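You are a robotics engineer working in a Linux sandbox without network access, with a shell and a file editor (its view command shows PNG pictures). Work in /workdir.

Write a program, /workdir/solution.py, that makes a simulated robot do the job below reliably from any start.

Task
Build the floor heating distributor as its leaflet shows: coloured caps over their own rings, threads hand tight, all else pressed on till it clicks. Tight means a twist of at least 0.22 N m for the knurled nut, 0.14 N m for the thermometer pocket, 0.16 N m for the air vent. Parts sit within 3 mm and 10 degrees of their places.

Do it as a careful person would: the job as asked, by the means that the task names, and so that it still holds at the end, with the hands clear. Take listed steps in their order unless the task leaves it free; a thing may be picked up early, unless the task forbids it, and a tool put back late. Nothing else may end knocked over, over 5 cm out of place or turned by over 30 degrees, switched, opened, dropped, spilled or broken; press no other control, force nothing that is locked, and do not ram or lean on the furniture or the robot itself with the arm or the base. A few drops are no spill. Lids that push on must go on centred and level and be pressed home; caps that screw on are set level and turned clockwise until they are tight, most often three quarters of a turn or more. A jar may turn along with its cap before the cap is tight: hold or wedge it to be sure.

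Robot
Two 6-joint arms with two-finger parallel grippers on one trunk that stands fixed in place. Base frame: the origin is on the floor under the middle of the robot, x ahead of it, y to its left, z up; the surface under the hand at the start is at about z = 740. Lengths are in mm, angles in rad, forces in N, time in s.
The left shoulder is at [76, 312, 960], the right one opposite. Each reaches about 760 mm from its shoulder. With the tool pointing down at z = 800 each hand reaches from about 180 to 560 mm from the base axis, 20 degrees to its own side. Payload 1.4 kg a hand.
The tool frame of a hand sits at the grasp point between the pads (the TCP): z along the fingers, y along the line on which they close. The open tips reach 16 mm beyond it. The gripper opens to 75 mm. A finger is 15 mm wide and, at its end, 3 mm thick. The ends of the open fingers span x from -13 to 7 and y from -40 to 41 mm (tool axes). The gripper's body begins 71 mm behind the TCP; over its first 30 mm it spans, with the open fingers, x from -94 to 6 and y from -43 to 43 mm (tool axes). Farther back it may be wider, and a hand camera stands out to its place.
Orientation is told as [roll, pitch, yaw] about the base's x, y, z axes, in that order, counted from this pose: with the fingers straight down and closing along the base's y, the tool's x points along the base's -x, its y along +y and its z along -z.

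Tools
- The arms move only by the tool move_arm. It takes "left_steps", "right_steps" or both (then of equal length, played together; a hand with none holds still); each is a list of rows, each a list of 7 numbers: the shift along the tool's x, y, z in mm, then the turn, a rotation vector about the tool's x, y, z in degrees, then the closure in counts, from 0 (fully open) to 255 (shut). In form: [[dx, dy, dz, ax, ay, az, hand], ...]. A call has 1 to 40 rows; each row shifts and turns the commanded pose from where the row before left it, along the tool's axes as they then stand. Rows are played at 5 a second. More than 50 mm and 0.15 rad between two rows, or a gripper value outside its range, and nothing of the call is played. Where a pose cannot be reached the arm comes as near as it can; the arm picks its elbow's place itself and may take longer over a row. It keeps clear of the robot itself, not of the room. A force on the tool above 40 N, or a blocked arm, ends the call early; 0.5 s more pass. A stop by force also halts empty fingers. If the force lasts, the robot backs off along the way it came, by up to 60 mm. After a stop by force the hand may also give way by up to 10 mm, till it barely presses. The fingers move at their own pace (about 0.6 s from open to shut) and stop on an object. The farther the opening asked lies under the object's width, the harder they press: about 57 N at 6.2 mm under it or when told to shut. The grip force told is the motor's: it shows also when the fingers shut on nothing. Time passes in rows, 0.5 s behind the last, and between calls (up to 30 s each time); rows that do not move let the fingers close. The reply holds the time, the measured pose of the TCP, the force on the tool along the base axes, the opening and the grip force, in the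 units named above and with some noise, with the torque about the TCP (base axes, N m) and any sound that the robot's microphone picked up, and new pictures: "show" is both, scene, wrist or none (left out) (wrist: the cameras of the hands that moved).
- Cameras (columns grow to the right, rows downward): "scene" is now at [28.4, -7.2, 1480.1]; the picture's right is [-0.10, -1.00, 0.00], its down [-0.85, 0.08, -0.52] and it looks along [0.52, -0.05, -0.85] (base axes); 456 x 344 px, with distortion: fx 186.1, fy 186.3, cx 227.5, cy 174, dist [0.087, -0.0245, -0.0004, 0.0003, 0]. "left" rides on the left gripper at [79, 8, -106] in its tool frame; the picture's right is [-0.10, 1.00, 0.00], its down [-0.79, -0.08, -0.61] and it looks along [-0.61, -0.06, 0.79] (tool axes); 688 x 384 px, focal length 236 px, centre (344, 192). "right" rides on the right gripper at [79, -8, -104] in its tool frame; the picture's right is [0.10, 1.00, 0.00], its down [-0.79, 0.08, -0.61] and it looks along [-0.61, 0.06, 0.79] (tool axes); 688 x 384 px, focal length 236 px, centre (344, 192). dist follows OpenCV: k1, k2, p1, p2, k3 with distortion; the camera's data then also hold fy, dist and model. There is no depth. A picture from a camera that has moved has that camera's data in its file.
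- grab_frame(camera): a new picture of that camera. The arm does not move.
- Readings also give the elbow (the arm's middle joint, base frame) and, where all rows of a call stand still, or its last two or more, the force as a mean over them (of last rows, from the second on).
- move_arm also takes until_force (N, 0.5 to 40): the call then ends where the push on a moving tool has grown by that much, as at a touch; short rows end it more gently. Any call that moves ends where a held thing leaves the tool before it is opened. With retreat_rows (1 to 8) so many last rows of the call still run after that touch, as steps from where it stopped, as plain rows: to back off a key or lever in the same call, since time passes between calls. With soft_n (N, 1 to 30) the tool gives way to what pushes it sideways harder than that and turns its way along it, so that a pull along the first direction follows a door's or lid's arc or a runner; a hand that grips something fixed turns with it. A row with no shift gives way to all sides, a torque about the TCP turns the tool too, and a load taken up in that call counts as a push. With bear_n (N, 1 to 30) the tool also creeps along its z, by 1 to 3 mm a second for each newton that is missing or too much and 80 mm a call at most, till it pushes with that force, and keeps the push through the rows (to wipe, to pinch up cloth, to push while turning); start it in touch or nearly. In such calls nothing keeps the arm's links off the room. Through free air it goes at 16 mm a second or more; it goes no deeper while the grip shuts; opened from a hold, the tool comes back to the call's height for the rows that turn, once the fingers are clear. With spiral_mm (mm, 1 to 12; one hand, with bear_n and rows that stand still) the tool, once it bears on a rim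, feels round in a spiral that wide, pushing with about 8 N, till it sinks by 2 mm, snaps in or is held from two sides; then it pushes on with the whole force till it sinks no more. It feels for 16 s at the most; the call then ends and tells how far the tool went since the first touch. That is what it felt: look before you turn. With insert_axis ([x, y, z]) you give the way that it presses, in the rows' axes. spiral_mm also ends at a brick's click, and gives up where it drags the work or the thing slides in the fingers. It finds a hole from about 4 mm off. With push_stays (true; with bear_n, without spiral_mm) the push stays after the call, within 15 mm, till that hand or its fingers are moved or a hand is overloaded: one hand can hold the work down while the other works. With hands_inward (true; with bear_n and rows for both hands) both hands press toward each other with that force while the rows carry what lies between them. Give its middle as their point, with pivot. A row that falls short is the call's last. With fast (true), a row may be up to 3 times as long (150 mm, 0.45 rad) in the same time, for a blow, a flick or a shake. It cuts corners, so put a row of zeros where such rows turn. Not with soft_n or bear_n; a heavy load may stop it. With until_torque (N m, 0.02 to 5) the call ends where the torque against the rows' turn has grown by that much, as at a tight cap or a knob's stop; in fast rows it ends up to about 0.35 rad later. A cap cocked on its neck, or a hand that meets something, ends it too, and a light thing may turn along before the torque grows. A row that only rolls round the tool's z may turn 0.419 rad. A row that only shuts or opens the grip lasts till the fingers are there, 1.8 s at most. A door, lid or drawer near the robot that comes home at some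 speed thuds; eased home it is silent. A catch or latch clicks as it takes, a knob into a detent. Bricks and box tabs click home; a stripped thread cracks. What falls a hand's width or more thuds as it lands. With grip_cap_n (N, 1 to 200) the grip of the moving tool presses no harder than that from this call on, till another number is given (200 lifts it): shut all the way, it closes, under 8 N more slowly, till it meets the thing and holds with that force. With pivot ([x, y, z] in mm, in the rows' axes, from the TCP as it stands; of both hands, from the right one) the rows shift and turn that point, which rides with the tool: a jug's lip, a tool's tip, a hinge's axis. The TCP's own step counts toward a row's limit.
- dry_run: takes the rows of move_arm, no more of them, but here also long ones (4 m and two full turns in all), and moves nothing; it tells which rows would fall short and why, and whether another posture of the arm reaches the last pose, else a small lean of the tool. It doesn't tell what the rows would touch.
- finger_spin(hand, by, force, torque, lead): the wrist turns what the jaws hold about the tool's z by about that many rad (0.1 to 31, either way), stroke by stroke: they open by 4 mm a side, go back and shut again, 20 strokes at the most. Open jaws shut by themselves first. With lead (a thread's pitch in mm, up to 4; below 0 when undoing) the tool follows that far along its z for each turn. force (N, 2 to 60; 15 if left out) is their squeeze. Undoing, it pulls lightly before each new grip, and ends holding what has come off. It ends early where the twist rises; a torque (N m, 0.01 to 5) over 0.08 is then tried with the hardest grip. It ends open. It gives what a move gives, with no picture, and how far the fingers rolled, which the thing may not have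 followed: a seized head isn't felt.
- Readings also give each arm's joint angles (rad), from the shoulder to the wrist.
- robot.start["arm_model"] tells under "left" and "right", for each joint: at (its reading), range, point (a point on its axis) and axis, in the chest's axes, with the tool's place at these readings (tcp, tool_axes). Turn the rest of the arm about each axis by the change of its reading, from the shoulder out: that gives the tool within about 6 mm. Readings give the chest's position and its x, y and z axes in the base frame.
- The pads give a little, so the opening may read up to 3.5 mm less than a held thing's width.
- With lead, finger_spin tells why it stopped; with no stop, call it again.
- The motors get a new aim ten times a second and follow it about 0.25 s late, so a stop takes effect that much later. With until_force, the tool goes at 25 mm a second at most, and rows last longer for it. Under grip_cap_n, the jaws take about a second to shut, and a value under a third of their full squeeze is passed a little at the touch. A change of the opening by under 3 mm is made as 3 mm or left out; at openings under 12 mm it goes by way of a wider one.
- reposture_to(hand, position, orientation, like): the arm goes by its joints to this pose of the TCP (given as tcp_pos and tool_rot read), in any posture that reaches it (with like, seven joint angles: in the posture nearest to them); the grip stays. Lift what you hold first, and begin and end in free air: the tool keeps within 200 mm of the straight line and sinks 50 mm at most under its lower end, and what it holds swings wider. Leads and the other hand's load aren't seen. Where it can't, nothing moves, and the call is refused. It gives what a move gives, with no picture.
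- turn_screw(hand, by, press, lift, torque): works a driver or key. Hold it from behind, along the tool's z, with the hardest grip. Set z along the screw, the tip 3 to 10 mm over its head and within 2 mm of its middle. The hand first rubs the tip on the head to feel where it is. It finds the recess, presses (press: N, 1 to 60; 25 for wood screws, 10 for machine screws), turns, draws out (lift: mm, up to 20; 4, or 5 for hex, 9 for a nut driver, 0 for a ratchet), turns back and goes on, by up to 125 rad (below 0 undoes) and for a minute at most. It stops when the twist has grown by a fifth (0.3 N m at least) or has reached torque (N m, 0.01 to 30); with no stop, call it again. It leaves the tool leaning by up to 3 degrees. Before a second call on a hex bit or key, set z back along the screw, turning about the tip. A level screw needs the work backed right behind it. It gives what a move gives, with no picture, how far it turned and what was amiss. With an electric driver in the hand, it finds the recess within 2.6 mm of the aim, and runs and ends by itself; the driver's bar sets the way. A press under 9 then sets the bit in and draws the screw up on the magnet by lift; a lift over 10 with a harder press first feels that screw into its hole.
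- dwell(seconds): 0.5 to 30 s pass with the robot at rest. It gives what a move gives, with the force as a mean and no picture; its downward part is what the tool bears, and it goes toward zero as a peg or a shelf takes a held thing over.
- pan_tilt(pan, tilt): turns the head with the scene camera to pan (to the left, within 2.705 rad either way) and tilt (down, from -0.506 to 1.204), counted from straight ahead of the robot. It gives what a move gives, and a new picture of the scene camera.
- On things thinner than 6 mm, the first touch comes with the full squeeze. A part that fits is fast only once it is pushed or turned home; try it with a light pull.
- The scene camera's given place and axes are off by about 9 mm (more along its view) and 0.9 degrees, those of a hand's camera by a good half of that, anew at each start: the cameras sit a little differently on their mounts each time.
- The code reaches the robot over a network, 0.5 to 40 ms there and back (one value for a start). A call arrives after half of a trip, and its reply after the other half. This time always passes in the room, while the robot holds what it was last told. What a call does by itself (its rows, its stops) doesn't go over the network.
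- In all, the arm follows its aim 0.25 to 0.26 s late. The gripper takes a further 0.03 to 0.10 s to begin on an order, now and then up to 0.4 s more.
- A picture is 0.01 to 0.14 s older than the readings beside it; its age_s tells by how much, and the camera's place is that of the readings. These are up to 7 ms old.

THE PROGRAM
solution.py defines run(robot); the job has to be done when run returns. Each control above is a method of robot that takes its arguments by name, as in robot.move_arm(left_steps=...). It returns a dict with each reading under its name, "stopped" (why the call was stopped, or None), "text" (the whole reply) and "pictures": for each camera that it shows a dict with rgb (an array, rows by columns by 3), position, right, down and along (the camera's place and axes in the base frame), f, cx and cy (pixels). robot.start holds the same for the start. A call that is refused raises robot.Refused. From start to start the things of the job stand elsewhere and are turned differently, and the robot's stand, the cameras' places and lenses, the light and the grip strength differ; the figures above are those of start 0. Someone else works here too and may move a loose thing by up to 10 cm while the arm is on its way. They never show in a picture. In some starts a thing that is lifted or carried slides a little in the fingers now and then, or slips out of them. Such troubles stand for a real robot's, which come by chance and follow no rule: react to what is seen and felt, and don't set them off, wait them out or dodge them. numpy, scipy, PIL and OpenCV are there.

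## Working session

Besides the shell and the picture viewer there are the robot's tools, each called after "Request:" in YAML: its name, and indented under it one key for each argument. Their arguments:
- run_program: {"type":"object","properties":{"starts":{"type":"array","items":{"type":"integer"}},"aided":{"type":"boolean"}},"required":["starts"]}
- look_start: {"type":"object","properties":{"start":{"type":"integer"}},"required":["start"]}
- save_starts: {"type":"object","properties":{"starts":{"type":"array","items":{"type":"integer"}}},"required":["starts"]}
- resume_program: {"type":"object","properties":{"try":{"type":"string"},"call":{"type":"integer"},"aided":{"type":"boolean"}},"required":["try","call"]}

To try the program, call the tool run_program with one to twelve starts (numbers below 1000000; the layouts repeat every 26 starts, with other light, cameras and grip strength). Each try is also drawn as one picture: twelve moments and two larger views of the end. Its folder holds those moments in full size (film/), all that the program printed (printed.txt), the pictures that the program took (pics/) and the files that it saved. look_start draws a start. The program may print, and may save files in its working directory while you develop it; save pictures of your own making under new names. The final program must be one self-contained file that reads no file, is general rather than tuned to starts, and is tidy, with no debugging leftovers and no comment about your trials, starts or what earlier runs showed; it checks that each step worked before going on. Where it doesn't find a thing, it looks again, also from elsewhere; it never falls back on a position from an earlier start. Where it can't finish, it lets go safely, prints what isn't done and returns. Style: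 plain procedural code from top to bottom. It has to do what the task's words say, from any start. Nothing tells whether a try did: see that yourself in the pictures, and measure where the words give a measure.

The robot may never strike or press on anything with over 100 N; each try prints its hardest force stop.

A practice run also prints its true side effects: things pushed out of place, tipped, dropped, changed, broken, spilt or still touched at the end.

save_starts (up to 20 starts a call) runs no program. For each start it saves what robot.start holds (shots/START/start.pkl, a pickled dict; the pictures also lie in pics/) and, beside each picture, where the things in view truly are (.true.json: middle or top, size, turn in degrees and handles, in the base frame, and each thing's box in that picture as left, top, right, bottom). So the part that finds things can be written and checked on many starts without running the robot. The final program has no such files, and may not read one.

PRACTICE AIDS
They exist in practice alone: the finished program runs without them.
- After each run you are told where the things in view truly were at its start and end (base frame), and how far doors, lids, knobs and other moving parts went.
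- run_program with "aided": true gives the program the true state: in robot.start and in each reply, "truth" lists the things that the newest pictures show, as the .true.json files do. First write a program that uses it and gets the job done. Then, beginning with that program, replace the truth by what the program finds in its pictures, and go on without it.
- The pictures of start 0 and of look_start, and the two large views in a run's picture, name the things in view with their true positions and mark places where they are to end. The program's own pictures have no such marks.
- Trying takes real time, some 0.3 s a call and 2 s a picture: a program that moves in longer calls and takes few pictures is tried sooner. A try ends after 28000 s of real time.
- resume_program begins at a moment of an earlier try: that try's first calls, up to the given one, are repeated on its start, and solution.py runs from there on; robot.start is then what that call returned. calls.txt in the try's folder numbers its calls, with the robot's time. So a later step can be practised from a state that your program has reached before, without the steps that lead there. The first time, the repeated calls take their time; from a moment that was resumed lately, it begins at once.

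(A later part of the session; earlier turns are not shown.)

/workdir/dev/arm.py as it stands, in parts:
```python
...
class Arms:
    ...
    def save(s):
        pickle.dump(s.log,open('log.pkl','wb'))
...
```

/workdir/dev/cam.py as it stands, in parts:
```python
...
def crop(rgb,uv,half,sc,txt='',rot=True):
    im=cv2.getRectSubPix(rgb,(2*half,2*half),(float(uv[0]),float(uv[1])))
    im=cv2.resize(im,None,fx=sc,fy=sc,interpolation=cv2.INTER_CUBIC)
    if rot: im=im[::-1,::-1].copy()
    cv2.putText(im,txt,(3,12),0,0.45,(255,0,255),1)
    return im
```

Request:
run_program:
  starts: [2000,2001,2002,2003,2004,2005,2006,2007,2008,2009,2010,2011]

```text
start 2000: the program ran to its end; ended at 2743 s after 1266 calls; force stops 0; side effects: wj gauge on the floor; picture: runs/031_start2000/film.png
truly, at the start (base frame, mm): valve insert middle [598.0, 451.0, 780.0], turned 36.0 degrees; valve insert middle [424.0, 230.0, 770.0], turned 101.0 degrees; valve insert middle [594.0, 388.0, 781.0], turned -59.0 degrees; valve insert middle [504.0, 353.0, 779.0], turned 159.0 degrees; knurled nut middle [540.0, -278.0, 758.0], turned 94.0 degrees; knurled nut middle [594.0, -302.0, 758.0], turned -21.0 degrees; knurled nut middle [399.0, -386.0, 749.0], turned -151.0 degrees; knurled nut middle [602.0, -362.0, 758.0], turned 21.0 degrees; red valve cap middle [418.0, 53.0, 751.0], turned 140.0 degrees; yellow valve cap middle [532.0, 225.0, 760.0], turned 34.0 degrees; green valve cap middle [409.0, -77.0, 751.0], turned -109.0 degrees; blue valve cap middle [470.0, -24.0, 757.0], turned 115.0 degrees; thermometer pocket middle [655.0, 326.0, 762.0], turned -7.0 degrees; dial thermometer middle [450.0, 379.0, 762.0], turned -15.0 degrees; air vent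 middle [575.0, -210.0, 785.0], turned -90.0 degrees; vent cap middle [452.0, -193.0, 748.0], turned -132.0 degrees
truly, at the end (base frame, mm): valve insert middle [640.0, 65.0, 825.0], turned -4.0 degrees; valve insert middle [639.0, -58.0, 825.0], turned -99.0 degrees; valve insert middle [640.0, 3.0, 825.0], turned -97.0 degrees; valve insert middle [640.0, 128.0, 825.0], turned 139.0 degrees; knurled nut middle [640.0, 65.0, 818.0], turned 120.0 degrees; knurled nut middle [639.0, -59.0, 818.0], turned -14.0 degrees; knurled nut middle [640.0, 127.0, 818.0], turned -75.0 degrees; knurled nut middle [639.0, 3.0, 818.0], turned 45.0 degrees; red valve cap middle [640.0, 128.0, 853.0], turned 162.0 degrees; yellow valve cap middle [640.0, 65.0, 853.0], turned -65.0 degrees; green valve cap middle [640.0, 3.0, 853.0], turned -113.0 degrees; blue valve cap middle [639.0, -58.0, 853.0], turned 16.0 degrees; thermometer pocket middle [640.0, 189.0, 798.0], turned 45.0 degrees; air vent middle [639.0, -121.0, 827.0], turned -85.0 degrees; vent cap middle [452.0, -193.0, 748.0], turned -132.0 degrees; butterfly handle middle [440.0, -254.0, 749.0], turned -130.0 degrees
insert: the part does not go in.
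insert: the part is not where it was.
nut: stopped in row 6 (left hand): the held thing left the tool; the commanded pose is now the measured one.
dial: stopped in row 9 (left hand): the held thing left the tool; the commanded pose is now the measured one.
dial: the part is not found.
dial: the part is not found.
dial: the part is not found.
Not done: dial, tip, handle.

start 2001: the program ran to its end; ended at 1927 s after 956 calls; force stops 0; side effects: none; picture: runs/031_start2001/film.png
truly, at the start (base frame, mm): valve insert middle [418.0, 400.0, 770.0], turned 179.0 degrees; valve insert middle [535.0, 115.0, 779.0], turned 105.0 degrees; valve insert middle [651.0, 383.0, 779.0], turned -106.0 degrees; valve insert middle [626.0, 328.0, 779.0], turned 41.0 degrees; knurled nut middle [507.0, -335.0, 758.0], turned -90.0 degrees; knurled nut middle [551.0, -416.0, 758.0], turned -116.0 degrees; knurled nut middle [598.0, -349.0, 758.0], turned -116.0 degrees; knurled nut middle [374.0, -432.0, 749.0], turned 12.0 degrees; red valve cap middle [435.0, 8.0, 751.0], turned -159.0 degrees; yellow valve cap middle [410.0, 111.0, 751.0], turned -71.0 degrees; green valve cap middle [390.0, -193.0, 751.0], turned 49.0 degrees; blue valve cap middle [527.0, -40.0, 760.0], turned 121.0 degrees; thermometer pocket middle [442.0, 434.0, 751.0], turned 139.0 degrees; dial thermometer middle [443.0, 343.0, 762.0], turned -68.0 degrees; air vent middle [575.0, -260.0, 785.0], turned -90.0 degrees; vent cap middle [471.0, -180.0, 748.0], turned 86.0 degrees
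truly, at the end (base frame, mm): valve insert middle [639.0, 16.0, 825.0], turned 138.0 degrees; valve insert middle [638.0, -45.0, 825.0], turned 89.0 degrees; valve insert middle [639.0, -107.0, 825.0], turned -101.0 degrees; valve insert middle [639.0, 78.0, 825.0], turned 16.0 degrees; knurled nut middle [639.0, -46.0, 818.0], turned -70.0 degrees; knurled nut middle [639.0, 16.0, 818.0], turned -82.0 degrees; knurled nut middle [639.0, 78.0, 818.0], turned -91.0 degrees; knurled nut middle [639.0, -108.0, 818.0], turned 55.0 degrees; red valve cap middle [639.0, 78.0, 853.0], turned -140.0 degrees; yellow valve cap middle [639.0, 16.0, 853.0], turned -67.0 degrees; green valve cap middle [638.0, -45.0, 853.0], turned 57.0 degrees; blue valve cap middle [639.0, -107.0, 853.0], turned 112.0 degrees; thermometer pocket middle [639.0, 140.0, 798.0], turned -105.0 degrees; dial thermometer middle [639.0, 140.0, 811.0], turned -92.0 degrees; air vent middle [639.0, -170.0, 827.0], turned -77.0 degrees; vent cap middle [639.0, -170.0, 858.0], turned 74.0 degrees
tip: the part cannot be taken.
The distributor is built.

start 2002: the program ran to its end; ended at 1891 s after 971 calls; force stops 0; side effects: none; picture: runs/031_start2002/film.png
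truly, at the start (base frame, mm): valve insert middle [700.0, 298.0, 779.0], turned 93.0 degrees; valve insert middle [658.0, 429.0, 770.0], turned -64.0 degrees; valve insert middle [697.0, 381.0, 779.0], turned 141.0 degrees; valve insert middle [566.0, 247.0, 779.0], turned -163.0 degrees; knurled nut middle [484.0, -433.0, 749.0], turned -64.0 degrees; knurled nut middle [563.0, -426.0, 758.0], turned -11.0 degrees; knurled nut middle [658.0, -380.0, 758.0], turned 101.0 degrees; knurled nut middle [652.0, -468.0, 758.0], turned -50.0 degrees; red valve cap middle [556.0, 4.0, 760.0], turned 162.0 degrees; yellow valve cap middle [382.0, 248.0, 751.0], turned -124.0 degrees; green valve cap middle [473.0, -140.0, 751.0], turned 67.0 degrees; blue valve cap middle [475.0, 6.0, 751.0], turned 18.0 degrees; thermometer pocket middle [485.0, 190.0, 753.0], turned -51.0 degrees; dial thermometer middle [469.0, 75.0, 762.0], turned -163.0 degrees; air vent middle [557.0, -371.0, 765.0], turned 41.0 degrees; vent cap middle [532.0, -142.0, 757.0], turned 174.0 degrees
truly, at the end (base frame, mm): valve insert middle [690.0, -34.0, 825.0], turned -93.0 degrees; valve insert middle [690.0, -96.0, 825.0], turned 131.0 degrees; valve insert middle [690.0, 29.0, 825.0], turned 176.0 degrees; knurled nut middle [690.0, 29.0, 818.0], turned -33.0 degrees; knurled nut middle [690.0, -157.0, 818.0], turned -66.0 degrees; knurled nut middle [690.0, -95.0, 818.0], turned 121.0 degrees; knurled nut middle [690.0, -33.0, 818.0], turned -27.0 degrees; red valve cap middle [690.0, 29.0, 853.0], turned 150.0 degrees; yellow valve cap middle [690.0, -34.0, 853.0], turned 138.0 degrees; green valve cap middle [690.0, -96.0, 853.0], turned 67.0 degrees; blue valve cap middle [690.0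, -158.0, 853.0], turned -1.0 degrees; thermometer pocket middle [690.0, 91.0, 798.0], turned 70.0 degrees; dial thermometer middle [690.0, 91.0, 811.0], turned -152.0 degrees; air vent middle [691.0, -219.0, 827.0], turned -136.0 degrees; butterfly handle middle [690.0, 154.0, 821.0], turned 90.0 degrees; yellow t-shirt middle [441.0, 668.0, 772.0], its own corners (two of the hem, then the upper outer ends) [[445.0, 589.0, 741.0], [437.0, 661.0, 741.0], [539.0, 717.0, 741.0], [364.0, 613.0, 741.0]], the middle of its top edge [463.0, 752.0, 745.0], 20% lying open
The distributor is built.

start 2003: the program ran to its end; ended at 1771 s after 913 calls; force stops 0; side effects: none; picture: runs/031_start2003/film.png
truly, at the start (base frame, mm): valve insert middle [455.0, 412.0, 770.0], turned 47.0 degrees; valve insert middle [446.0, 189.0, 770.0], turned 15.0 degrees; valve insert middle [516.0, 296.0, 779.0], turned 49.0 degrees; valve insert middle [510.0, 246.0, 779.0], turned 179.0 degrees; knurled nut middle [577.0, -318.0, 758.0], turned -162.0 degrees; knurled nut middle [518.0, -328.0, 758.0], turned -119.0 degrees; knurled nut middle [306.0, -339.0, 749.0], turned -37.0 degrees; knurled nut middle [486.0, -436.0, 756.0], turned -71.0 degrees; red valve cap middle [426.0, 89.0, 751.0], turned -86.0 degrees; yellow valve cap middle [673.0, 369.0, 760.0], turned 77.0 degrees; green valve cap middle [390.0, -102.0, 751.0], turned 126.0 degrees; blue valve cap middle [450.0, -21.0, 751.0], turned -154.0 degrees; thermometer pocket middle [606.0, 370.0, 762.0], turned -173.0 degrees; dial thermometer middle [416.0, 316.0, 762.0], turned -180.0 degrees; air vent middle [575.0, -260.0, 785.0], turned -90.0 degrees; vent cap middle [542.0, -160.0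, 757.0], turned 85.0 degrees
truly, at the end (base frame, mm): valve insert middle [640.0, 16.0, 825.0], turned 6.0 degrees; valve insert middle [640.0, -45.0, 825.0], turned -4.0 degrees; valve insert middle [640.0, 79.0, 825.0], turned 29.0 degrees; knurled nut middle [640.0, -45.0, 818.0], turned -145.0 degrees; knurled nut middle [640.0, 17.0, 818.0], turned -99.0 degrees; knurled nut middle [640.0, 79.0, 818.0], turned 3.0 degrees; knurled nut middle [641.0, -107.0, 818.0], turned 54.0 degrees; red valve cap middle [640.0, 79.0, 853.0], turned -77.0 degrees; yellow valve cap middle [640.0, 16.0, 853.0], turned 102.0 degrees; green valve cap middle [640.0, -45.0, 853.0], turned 119.0 degrees; blue valve cap middle [641.0, -107.0, 853.0], turned -169.0 degrees; thermometer pocket middle [640.0, 141.0, 798.0], turned 110.0 degrees; dial thermometer middle [640.0, 141.0, 811.0], turned 161.0 degrees; air vent middle [641.0, -169.0, 827.0], turned -82.0 degrees; butterfly handle middle [640.0, 204.0, 821.0], turned 91.0 degrees; steel cup middle [180.0, -720.0, 779.0], turned 0.0 degrees
The distributor is built.

start 2004: the program ran to its end; ended at 1668 s after 855 calls; force stops 0; side effects: none; picture: runs/031_start2004/film.png
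truly, at the start (base frame, mm): valve insert middle [367.0, 463.0, 752.0], turned 52.0 degrees; valve insert middle [567.0, 395.0, 779.0], turned -16.0 degrees; valve insert middle [405.0, 198.0, 770.0], turned -131.0 degrees; knurled nut middle [457.0, -285.0, 758.0], turned -90.0 degrees; knurled nut middle [442.0, -345.0, 758.0], turned 26.0 degrees; knurled nut middle [524.0, -285.0, 758.0], turned -90.0 degrees; knurled nut middle [524.0, -352.0, 758.0], turned -90.0 degrees; red valve cap middle [369.0, 31.0, 751.0], turned -157.0 degrees; yellow valve cap middle [619.0, 385.0, 760.0], turned -114.0 degrees; green valve cap middle [374.0, -262.0, 751.0], turned -177.0 degrees; blue valve cap middle [440.0, -4.0, 760.0], turned 31.0 degrees; thermometer pocket middle [392.0, 379.0, 751.0], turned 40.0 degrees; dial thermometer middle [361.0, 349.0, 762.0], turned 84.0 degrees; air vent middle [609.0, -223.0, 765.0], turned 178.0 degrees; vent cap middle [299.0, -74.0, 748.0], turned 83.0 degrees; butterfly handle middle [404.0, -107.0, 749.0], turned 114.0 degrees
truly, at the end (base frame, mm): valve insert middle [588.0, -59.0, 825.0], turned 170.0 degrees; valve insert middle [589.0, 128.0, 825.0], turned -45.0 degrees; valve insert middle [588.0, 65.0, 825.0], turned -143.0 degrees; valve insert middle [588.0, 3.0, 825.0], turned 132.0 degrees; knurled nut middle [588.0, -59.0, 818.0], turned -77.0 degrees; knurled nut middle [588.0, 3.0, 818.0], turned 53.0 degrees; knurled nut middle [589.0, 127.0, 818.0], turned -82.0 degrees; knurled nut middle [589.0, 65.0, 818.0], turned -45.0 degrees; red valve cap middle [589.0, 128.0, 853.0], turned -131.0 degrees; yellow valve cap middle [588.0, 65.0, 853.0], turned -147.0 degrees; green valve cap middle [588.0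, 3.0, 853.0], turned -143.0 degrees; blue valve cap middle [588.0, -59.0, 853.0], turned 1.0 degrees; thermometer pocket middle [589.0, 189.0, 798.0], turned -100.0 degrees; dial thermometer middle [589.0, 189.0, 811.0], turned 31.0 degrees; air vent middle [588.0, -121.0, 827.0], turned -11.0 degrees; vent cap middle [588.0, -121.0, 858.0], turned 21.0 degrees
The distributor is built.

start 2005: the program ran to its end; ended at 2201 s after 1146 calls; force stops 0; side effects: none; picture: runs/031_start2005/film.png
truly, at the start (base frame, mm): valve insert middle [508.0, 295.0, 770.0], turned -137.0 degrees; valve insert middle [689.0, 177.0, 779.0], turned 109.0 degrees; valve insert middle [496.0, 348.0, 770.0], turned 65.0 degrees; valve insert middle [624.0, 408.0, 770.0], turned 73.0 degrees; knurled nut middle [646.0, -479.0, 758.0], turned -33.0 degrees; knurled nut middle [433.0, -499.0, 749.0], turned -49.0 degrees; knurled nut middle [516.0, -536.0, 754.0], turned 167.0 degrees; knurled nut middle [580.0, -525.0, 758.0], turned -161.0 degrees; red valve cap middle [435.0, -12.0, 751.0], turned 40.0 degrees; yellow valve cap middle [567.0, 221.0, 760.0], turned 132.0 degrees; green valve cap middle [520.0, -391.0, 757.0], turned -123.0 degrees; blue valve cap middle [482.0, -163.0, 751.0], turned 28.0 degrees; thermometer pocket middle [503.0, 202.0, 751.0], turned 100.0 degrees; dial thermometer middle [547.0, 14.0, 771.0], turned -102.0 degrees; air vent middle [663.0, -366.0, 765.0], turned 4.0 degrees; vent cap middle [447.0, -238.0, 748.0], turned 128.0 degrees
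truly, at the end (base frame, mm): valve insert middle [690.0, -22.0, 825.0], turned -164.0 degrees; valve insert middle [690.0, -84.0, 825.0], turned 43.0 degrees; knurled nut middle [690.0, -21.0, 818.0], turned -6.0 degrees; knurled nut middle [690.0, -145.0, 818.0], turned -19.0 degrees; knurled nut middle [690.0, -207.0, 818.0], turned -76.0 degrees; knurled nut middle [690.0, -83.0, 818.0], turned -121.0 degrees; red valve cap middle [690.0, -22.0, 853.0], turned 9.0 degrees; yellow valve cap middle [690.0, -84.0, 853.0], turned 107.0 degrees; green valve cap middle [690.0, -146.0, 853.0], turned -16.0 degrees; blue valve cap middle [690.0, -207.0, 853.0], turned 23.0 degrees; thermometer pocket middle [690.0, 41.0, 798.0], turned 33.0 degrees; dial thermometer middle [690.0, 41.0, 811.0], turned -8.0 degrees; air vent middle [690.0, -269.0, 827.0], turned -90.0 degrees; butterfly handle middle [690.0, 104.0, 821.0], turned 91.0 degrees; yellow t-shirt middle [441.0, 618.0, 772.0], its own corners (two of the hem, then the upper outer ends) [[445.0, 539.0, 741.0], [437.0, 611.0, 741.0], [539.0, 667.0, 741.0], [364.0, 563.0, 741.0]], the middle of its top edge [463.0, 702.0, 745.0], 20% lying open; steel cup middle [230.0, -820.0, 779.0], turned 0.0 degrees
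dial: the part is not where it was.
The distributor is built.

start 2006: the program ran to its end; ended at 1841 s after 970 calls; force stops 0; side effects: none; picture: runs/031_start2006/film.png
truly, at the start (base frame, mm): valve insert middle [400.0, 273.0, 752.0], turned 101.0 degrees; valve insert middle [481.0, 256.0, 779.0], turned 167.0 degrees; valve insert middle [517.0, 593.0, 770.0], turned 57.0 degrees; valve insert middle [623.0, 460.0, 779.0], turned 176.0 degrees; knurled nut middle [502.0, -334.0, 758.0], turned 51.0 degrees; knurled nut middle [348.0, -279.0, 749.0], turned -138.0 degrees; knurled nut middle [604.0, -248.0, 758.0], turned 172.0 degrees; knurled nut middle [583.0, -346.0, 756.0], turned 136.0 degrees; red valve cap middle [418.0, 160.0, 751.0], turned -85.0 degrees; yellow valve cap middle [326.0, 466.0, 751.0], turned 11.0 degrees; green valve cap middle [335.0, -100.0, 751.0], turned 171.0 degrees; blue valve cap middle [487.0, 128.0, 760.0], turned 43.0 degrees; thermometer pocket middle [491.0, 377.0, 762.0], turned 155.0 degrees; dial thermometer middle [635.0, 542.0, 771.0], turned 15.0 degrees; air vent middle [433.0, -236.0, 756.0], turned 96.0 degrees; vent cap middle [442.0, -175.0, 748.0], turned -172.0 degrees
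truly, at the end (base frame, mm): valve insert middle [640.0, 116.0, 825.0], turned -158.0 degrees; valve insert middle [640.0, 178.0, 825.0], turned 159.0 degrees; valve insert middle [639.0, 54.0, 825.0], turned 10.0 degrees; valve insert middle [640.0, -8.0, 825.0], turned 160.0 degrees; knurled nut middle [640.0, 54.0, 818.0], turned 73.0 degrees; knurled nut middle [640.0, 178.0, 818.0], turned -95.0 degrees; knurled nut middle [639.0, -8.0, 818.0], turned 164.0 degrees; knurled nut middle [640.0, 116.0, 818.0], turned -128.0 degrees; red valve cap middle [640.0, 178.0, 853.0], turned -72.0 degrees; yellow valve cap middle [640.0, 116.0, 853.0], turned -68.0 degrees; green valve cap middle [639.0, 54.0, 853.0], turned -159.0 degrees; blue valve cap middle [640.0, -8.0, 853.0], turned 24.0 degrees; thermometer pocket middle [640.0, 240.0, 798.0], turned 85.0 degrees; dial thermometer middle [640.0, 240.0, 811.0], turned -17.0 degrees; air vent middle [639.0, -70.0, 827.0], turned -158.0 degrees; vent cap middle [639.0, -70.0, 858.0], turned -171.0 degrees
insert: stopped in row 11 (left hand): the held thing left the tool; the commanded pose is now the measured one.
insert: the part is not where it was.
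insert: stopped in row 9 (left hand): the held thing left the tool; the commanded pose is now the measured one.
The distributor is built.

start 2007: the program ran to its end; ended at 1962 s after 1024 calls; force stops 0; side effects: none; picture: runs/031_start2007/film.png
truly, at the start (base frame, mm): valve insert middle [698.0, 359.0, 779.0], turned 73.0 degrees; valve insert middle [514.0, 103.0, 770.0], turned 68.0 degrees; valve insert middle [486.0, 179.0, 770.0], turned 16.0 degrees; valve insert middle [513.0, 479.0, 770.0], turned 107.0 degrees; knurled nut middle [537.0, -355.0, 758.0], turned 105.0 degrees; knurled nut middle [608.0, -434.0, 758.0], turned 168.0 degrees; knurled nut middle [435.0, -372.0, 749.0], turned -92.0 degrees; knurled nut middle [653.0, -379.0, 758.0], turned -18.0 degrees; red valve cap middle [450.0, 83.0, 751.0], turned -71.0 degrees; yellow valve cap middle [374.0, 230.0, 751.0], turned 142.0 degrees; green valve cap middle [457.0, -114.0, 751.0], turned -16.0 degrees; blue valve cap middle [436.0, -16.0, 751.0], turned -37.0 degrees; thermometer pocket middle [680.0, 270.0, 762.0], turned 27.0 degrees; dial thermometer middle [626.0, 334.0, 771.0], turned 156.0 degrees; air vent middle [659.0, -318.0, 765.0], turned 70.0 degrees; vent cap middle [457.0, -294.0, 748.0], turned 78.0 degrees
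truly, at the end (base frame, mm): valve insert middle [690.0, 16.0, 825.0], turned 73.0 degrees; valve insert middle [690.0, -46.0, 825.0], turned -4.0 degrees; valve insert middle [690.0, 78.0, 825.0], turned 64.0 degrees; knurled nut middle [690.0, 16.0, 818.0], turned 81.0 degrees; knurled nut middle [690.0, -46.0, 818.0], turned -176.0 degrees; knurled nut middle [690.0, 78.0, 818.0], turned -67.0 degrees; knurled nut middle [690.0, -108.0, 818.0], turned -60.0 degrees; red valve cap middle [690.0, 78.0, 853.0], turned -62.0 degrees; yellow valve cap middle [690.0, 16.0, 853.0], turned 170.0 degrees; green valve cap middle [690.0, -46.0, 853.0], turned -93.0 degrees; blue valve cap middle [689.0, -108.0, 853.0], turned -62.0 degrees; thermometer pocket middle [691.0, 140.0, 798.0], turned 75.0 degrees; dial thermometer middle [691.0, 140.0, 811.0], turned -169.0 degrees; air vent middle [690.0, -170.0, 827.0], turned -142.0 degrees; butterfly handle middle [691.0, 203.0, 821.0], turned 91.0 degrees; steel cup middle [230.0, -720.0, 779.0], turned 0.0 degrees
The distributor is built.

start 2008: the program ran to its end; ended at 1775 s after 913 calls; force stops 0; side effects: none; picture: runs/031_start2008/film.png
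truly, at the start (base frame, mm): valve insert middle [498.0, 355.0, 779.0], turned 33.0 degrees; valve insert middle [433.0, 317.0, 770.0], turned -161.0 degrees; valve insert middle [638.0, 458.0, 779.0], turned 92.0 degrees; valve insert middle [438.0, 195.0, 770.0], turned -38.0 degrees; knurled nut middle [297.0, -297.0, 749.0], turned 157.0 degrees; knurled nut middle [515.0, -320.0, 758.0], turned 147.0 degrees; knurled nut middle [577.0, -274.0, 758.0], turned 24.0 degrees; knurled nut middle [608.0, -395.0, 757.0], turned 14.0 degrees; red valve cap middle [525.0, 81.0, 760.0], turned 169.0 degrees; yellow valve cap middle [510.0, 165.0, 760.0], turned -90.0 degrees; green valve cap middle [330.0, -222.0, 751.0], turned 96.0 degrees; blue valve cap middle [408.0, 129.0, 751.0], turned 103.0 degrees; thermometer pocket middle [442.0, 412.0, 753.0], turned 66.0 degrees; dial thermometer middle [513.0, 466.0, 771.0], turned 60.0 degrees; air vent middle [575.0, -210.0, 785.0], turned -90.0 degrees; vent cap middle [410.0, -49.0, 748.0], turned 104.0 degrees
truly, at the end (base frame, mm): valve insert middle [640.0, 65.0, 825.0], turned -11.0 degrees; valve insert middle [640.0, 3.0, 825.0], turned 173.0 degrees; valve insert middle [640.0, 128.0, 825.0], turned 60.0 degrees; knurled nut middle [639.0, 128.0, 818.0], turned -123.0 degrees; knurled nut middle [639.0, 66.0, 818.0], turned 168.0 degrees; knurled nut middle [640.0, 4.0, 818.0], turned 57.0 degrees; knurled nut middle [640.0, -58.0, 818.0], turned 95.0 degrees; red valve cap middle [640.0, 128.0, 853.0], turned 162.0 degrees; yellow valve cap middle [640.0, 65.0, 853.0], turned -91.0 degrees; green valve cap middle [640.0, 3.0, 853.0], turned 152.0 degrees; blue valve cap middle [639.0, -59.0, 853.0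], turned 78.0 degrees; thermometer pocket middle [639.0, 190.0, 798.0], turned 80.0 degrees; dial thermometer middle [639.0, 190.0, 811.0], turned 90.0 degrees; air vent middle [640.0, -120.0, 827.0], turned -83.0 degrees; butterfly handle middle [639.0, 253.0, 821.0], turned 91.0 degrees; steel cup middle [180.0, -670.0, 779.0], turned 0.0 degrees
red: the part is not where it was.
The distributor is built.

start 2009: the program ran to its end; ended at 1913 s after 1026 calls; force stops 0; side effects: none; picture: runs/031_start2009/film.png
truly, at the start (base frame, mm): valve insert middle [504.0, 419.0, 770.0], turned -114.0 degrees; valve insert middle [526.0, 274.0, 779.0], turned -157.0 degrees; valve insert middle [656.0, 323.0, 779.0], turned 146.0 degrees; valve insert middle [525.0, 119.0, 779.0], turned -28.0 degrees; knurled nut middle [598.0, -488.0, 758.0], turned 0.0 degrees; knurled nut middle [523.0, -379.0, 758.0], turned 65.0 degrees; knurled nut middle [588.0, -426.0, 758.0], turned -134.0 degrees; knurled nut middle [372.0, -382.0, 749.0], turned 157.0 degrees; red valve cap middle [384.0, -103.0, 751.0], turned 111.0 degrees; yellow valve cap middle [470.0, 269.0, 757.0], turned -178.0 degrees; green valve cap middle [391.0, -169.0, 751.0], turned -6.0 degrees; blue valve cap middle [510.0, -103.0, 760.0], turned -5.0 degrees; thermometer pocket middle [432.0, 406.0, 753.0], turned 162.0 degrees; dial thermometer middle [410.0, 334.0, 762.0], turned 142.0 degrees; air vent middle [575.0, -310.0, 785.0], turned -90.0 degrees; vent cap middle [509.0, -210.0, 757.0], turned -125.0 degrees
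truly, at the end (base frame, mm): valve insert middle [640.0, 28.0, 825.0], turned 122.0 degrees; valve insert middle [640.0, -34.0, 825.0], turned -43.0 degrees; knurled nut middle [640.0, 28.0, 818.0], turned 24.0 degrees; knurled nut middle [640.0, -34.0, 818.0], turned 83.0 degrees; knurled nut middle [640.0, -96.0, 818.0], turned -64.0 degrees; knurled nut middle [640.0, -158.0, 818.0], turned -128.0 degrees; red valve cap middle [640.0, 28.0, 853.0], turned 138.0 degrees; yellow valve cap middle [640.0, -34.0, 853.0], turned 127.0 degrees; green valve cap middle [639.0, -96.0, 853.0], turned -7.0 degrees; blue valve cap middle [640.0, -158.0, 853.0], turned -14.0 degrees; thermometer pocket middle [640.0, 90.0, 798.0], turned 36.0 degrees; dial thermometer middle [640.0, 90.0, 811.0], turned 82.0 degrees; air vent middle [639.0, -220.0, 827.0], turned -78.0 degrees; butterfly handle middle [640.0, 153.0, 821.0], turned -89.0 degrees; yellow t-shirt middle [391.0, 668.0, 772.0], its own corners (two of the hem, then the upper outer ends) [[395.0, 589.0, 741.0], [387.0, 661.0, 741.0], [489.0, 717.0, 741.0], [314.0, 613.0, 741.0]], the middle of its top edge [413.0, 752.0, 745.0], 20% lying open; steel cup middle [180.0, -770.0, 779.0], turned 0.0 degrees
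nut: stopped in row 5 (right hand): the held thing left the tool; the commanded pose is now the measured one.
nut: the part is not where it was.
The distributor is built.

start 2010: the program ran to its end; ended at 2026 s after 1065 calls; force stops 0; side effects: none; picture: runs/031_start2010/film.png
truly, at the start (base frame, mm): valve insert middle [701.0, 367.0, 779.0], turned -81.0 degrees; valve insert middle [463.0, 228.0, 770.0], turned 13.0 degrees; valve insert middle [476.0, 169.0, 752.0], turned -108.0 degrees; valve insert middle [473.0, 103.0, 770.0], turned 146.0 degrees; knurled nut middle [472.0, -385.0, 749.0], turned 128.0 degrees; knurled nut middle [566.0, -463.0, 758.0], turned 65.0 degrees; knurled nut middle [562.0, -378.0, 758.0], turned -146.0 degrees; knurled nut middle [624.0, -474.0, 758.0], turned 99.0 degrees; red valve cap middle [443.0, -32.0, 751.0], turned -58.0 degrees; yellow valve cap middle [422.0, 164.0, 751.0], turned -113.0 degrees; green valve cap middle [440.0, -152.0, 751.0], turned 166.0 degrees; blue valve cap middle [500.0, 36.0, 751.0], turned -23.0 degrees; thermometer pocket middle [525.0, 250.0, 754.0], turned -53.0 degrees; dial thermometer middle [460.0, 357.0, 762.0], turned -36.0 degrees; air vent middle [625.0, -310.0, 785.0], turned -90.0 degrees; vent cap middle [420.0, -216.0, 748.0], turned 144.0 degrees
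truly, at the end (base frame, mm): valve insert middle [690.0, -34.0, 825.0], turned -13.0 degrees; valve insert middle [691.0, 28.0, 825.0], turned 144.0 degrees; knurled nut middle [690.0, -96.0, 818.0], turned 153.0 degrees; knurled nut middle [690.0, -34.0, 818.0], turned 98.0 degrees; knurled nut middle [691.0, 28.0, 818.0], turned -146.0 degrees; knurled nut middle [690.0, -158.0, 818.0], turned 111.0 degrees; red valve cap middle [691.0, 28.0, 853.0], turned -42.0 degrees; yellow valve cap middle [690.0, -34.0, 853.0], turned -141.0 degrees; green valve cap middle [690.0, -96.0, 853.0], turned 166.0 degrees; blue valve cap middle [690.0, -158.0, 853.0], turned -45.0 degrees; thermometer pocket middle [691.0, 90.0, 798.0], turned 35.0 degrees; dial thermometer middle [691.0, 90.0, 811.0], turned -64.0 degrees; air vent middle [690.0, -220.0, 827.0], turned -85.0 degrees; vent cap middle [690.0, -220.0, 858.0], turned 140.0 degrees; butterfly handle middle [691.0, 153.0, 821.0], turned 90.0 degrees; yellow t-shirt middle [441.0, 668.0, 772.0], its own corners (two of the hem, then the upper outer ends) [[445.0, 589.0, 741.0], [437.0, 661.0, 741.0], [539.0, 717.0, 741.0], [364.0, 613.0, 741.0]], the middle of its top edge [463.0, 752.0, 745.0], 20% lying open
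nut: the part is not where it was.
The distributor is built.

start 2011: the program ran to its end; ended at 1824 s after 959 calls; force stops 0; side effects: none; picture: runs/031_start2011/film.png
truly, at the start (base frame, mm): valve insert middle [584.0, 463.0, 752.0], turned -151.0 degrees; valve insert middle [494.0, 399.0, 779.0], turned -161.0 degrees; valve insert middle [454.0, 282.0, 770.0], turned 38.0 degrees; valve insert middle [423.0, 338.0, 770.0], turned -106.0 degrees; knurled nut middle [546.0, -410.0, 758.0], turned -26.0 degrees; knurled nut middle [352.0, -429.0, 749.0], turned -82.0 degrees; knurled nut middle [415.0, -390.0, 749.0], turned 94.0 degrees; knurled nut middle [577.0, -496.0, 756.0], turned 70.0 degrees; red valve cap middle [468.0, -13.0, 757.0], turned -128.0 degrees; yellow valve cap middle [371.0, 93.0, 751.0], turned -169.0 degrees; green valve cap middle [360.0, -196.0, 751.0], turned -65.0 degrees; blue valve cap middle [382.0, -83.0, 751.0], turned 27.0 degrees; thermometer pocket middle [516.0, 273.0, 762.0], turned -109.0 degrees; dial thermometer middle [655.0, 240.0, 771.0], turned 106.0 degrees; air vent middle [575.0, -310.0, 785.0], turned -90.0 degrees; vent cap middle [432.0, -187.0, 748.0], turned 29.0 degrees
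truly, at the end (base frame, mm): valve insert middle [638.0, 28.0, 825.0], turned 162.0 degrees; valve insert middle [638.0, -96.0, 825.0], turned -6.0 degrees; valve insert middle [638.0, -34.0, 825.0], turned -143.0 degrees; knurled nut middle [638.0, 28.0, 818.0], turned -22.0 degrees; knurled nut middle [638.0, -96.0, 818.0], turned -38.0 degrees; knurled nut middle [638.0, -34.0, 818.0], turned 122.0 degrees; knurled nut middle [638.0, -158.0, 818.0], turned 136.0 degrees; red valve cap middle [638.0, 28.0, 853.0], turned -23.0 degrees; yellow valve cap middle [638.0, -34.0, 853.0], turned 163.0 degrees; green valve cap middle [638.0, -96.0, 853.0], turned -78.0 degrees; blue valve cap middle [638.0, -158.0, 853.0], turned -38.0 degrees; thermometer pocket middle [638.0, 90.0, 798.0], turned 67.0 degrees; dial thermometer middle [638.0, 90.0, 811.0], turned 94.0 degrees; air vent middle [638.0, -220.0, 827.0], turned -73.0 degrees; butterfly handle middle [638.0, 153.0, 821.0], turned -90.0 degrees; yellow t-shirt middle [391.0, 668.0, 772.0], its own corners (two of the hem, then the upper outer ends) [[395.0, 589.0, 741.0], [387.0, 661.0, 741.0], [489.0, 717.0, 741.0], [314.0, 613.0, 741.0]], the middle of its top edge [413.0, 752.0, 745.0], 20% lying open
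The distributor is built.
```

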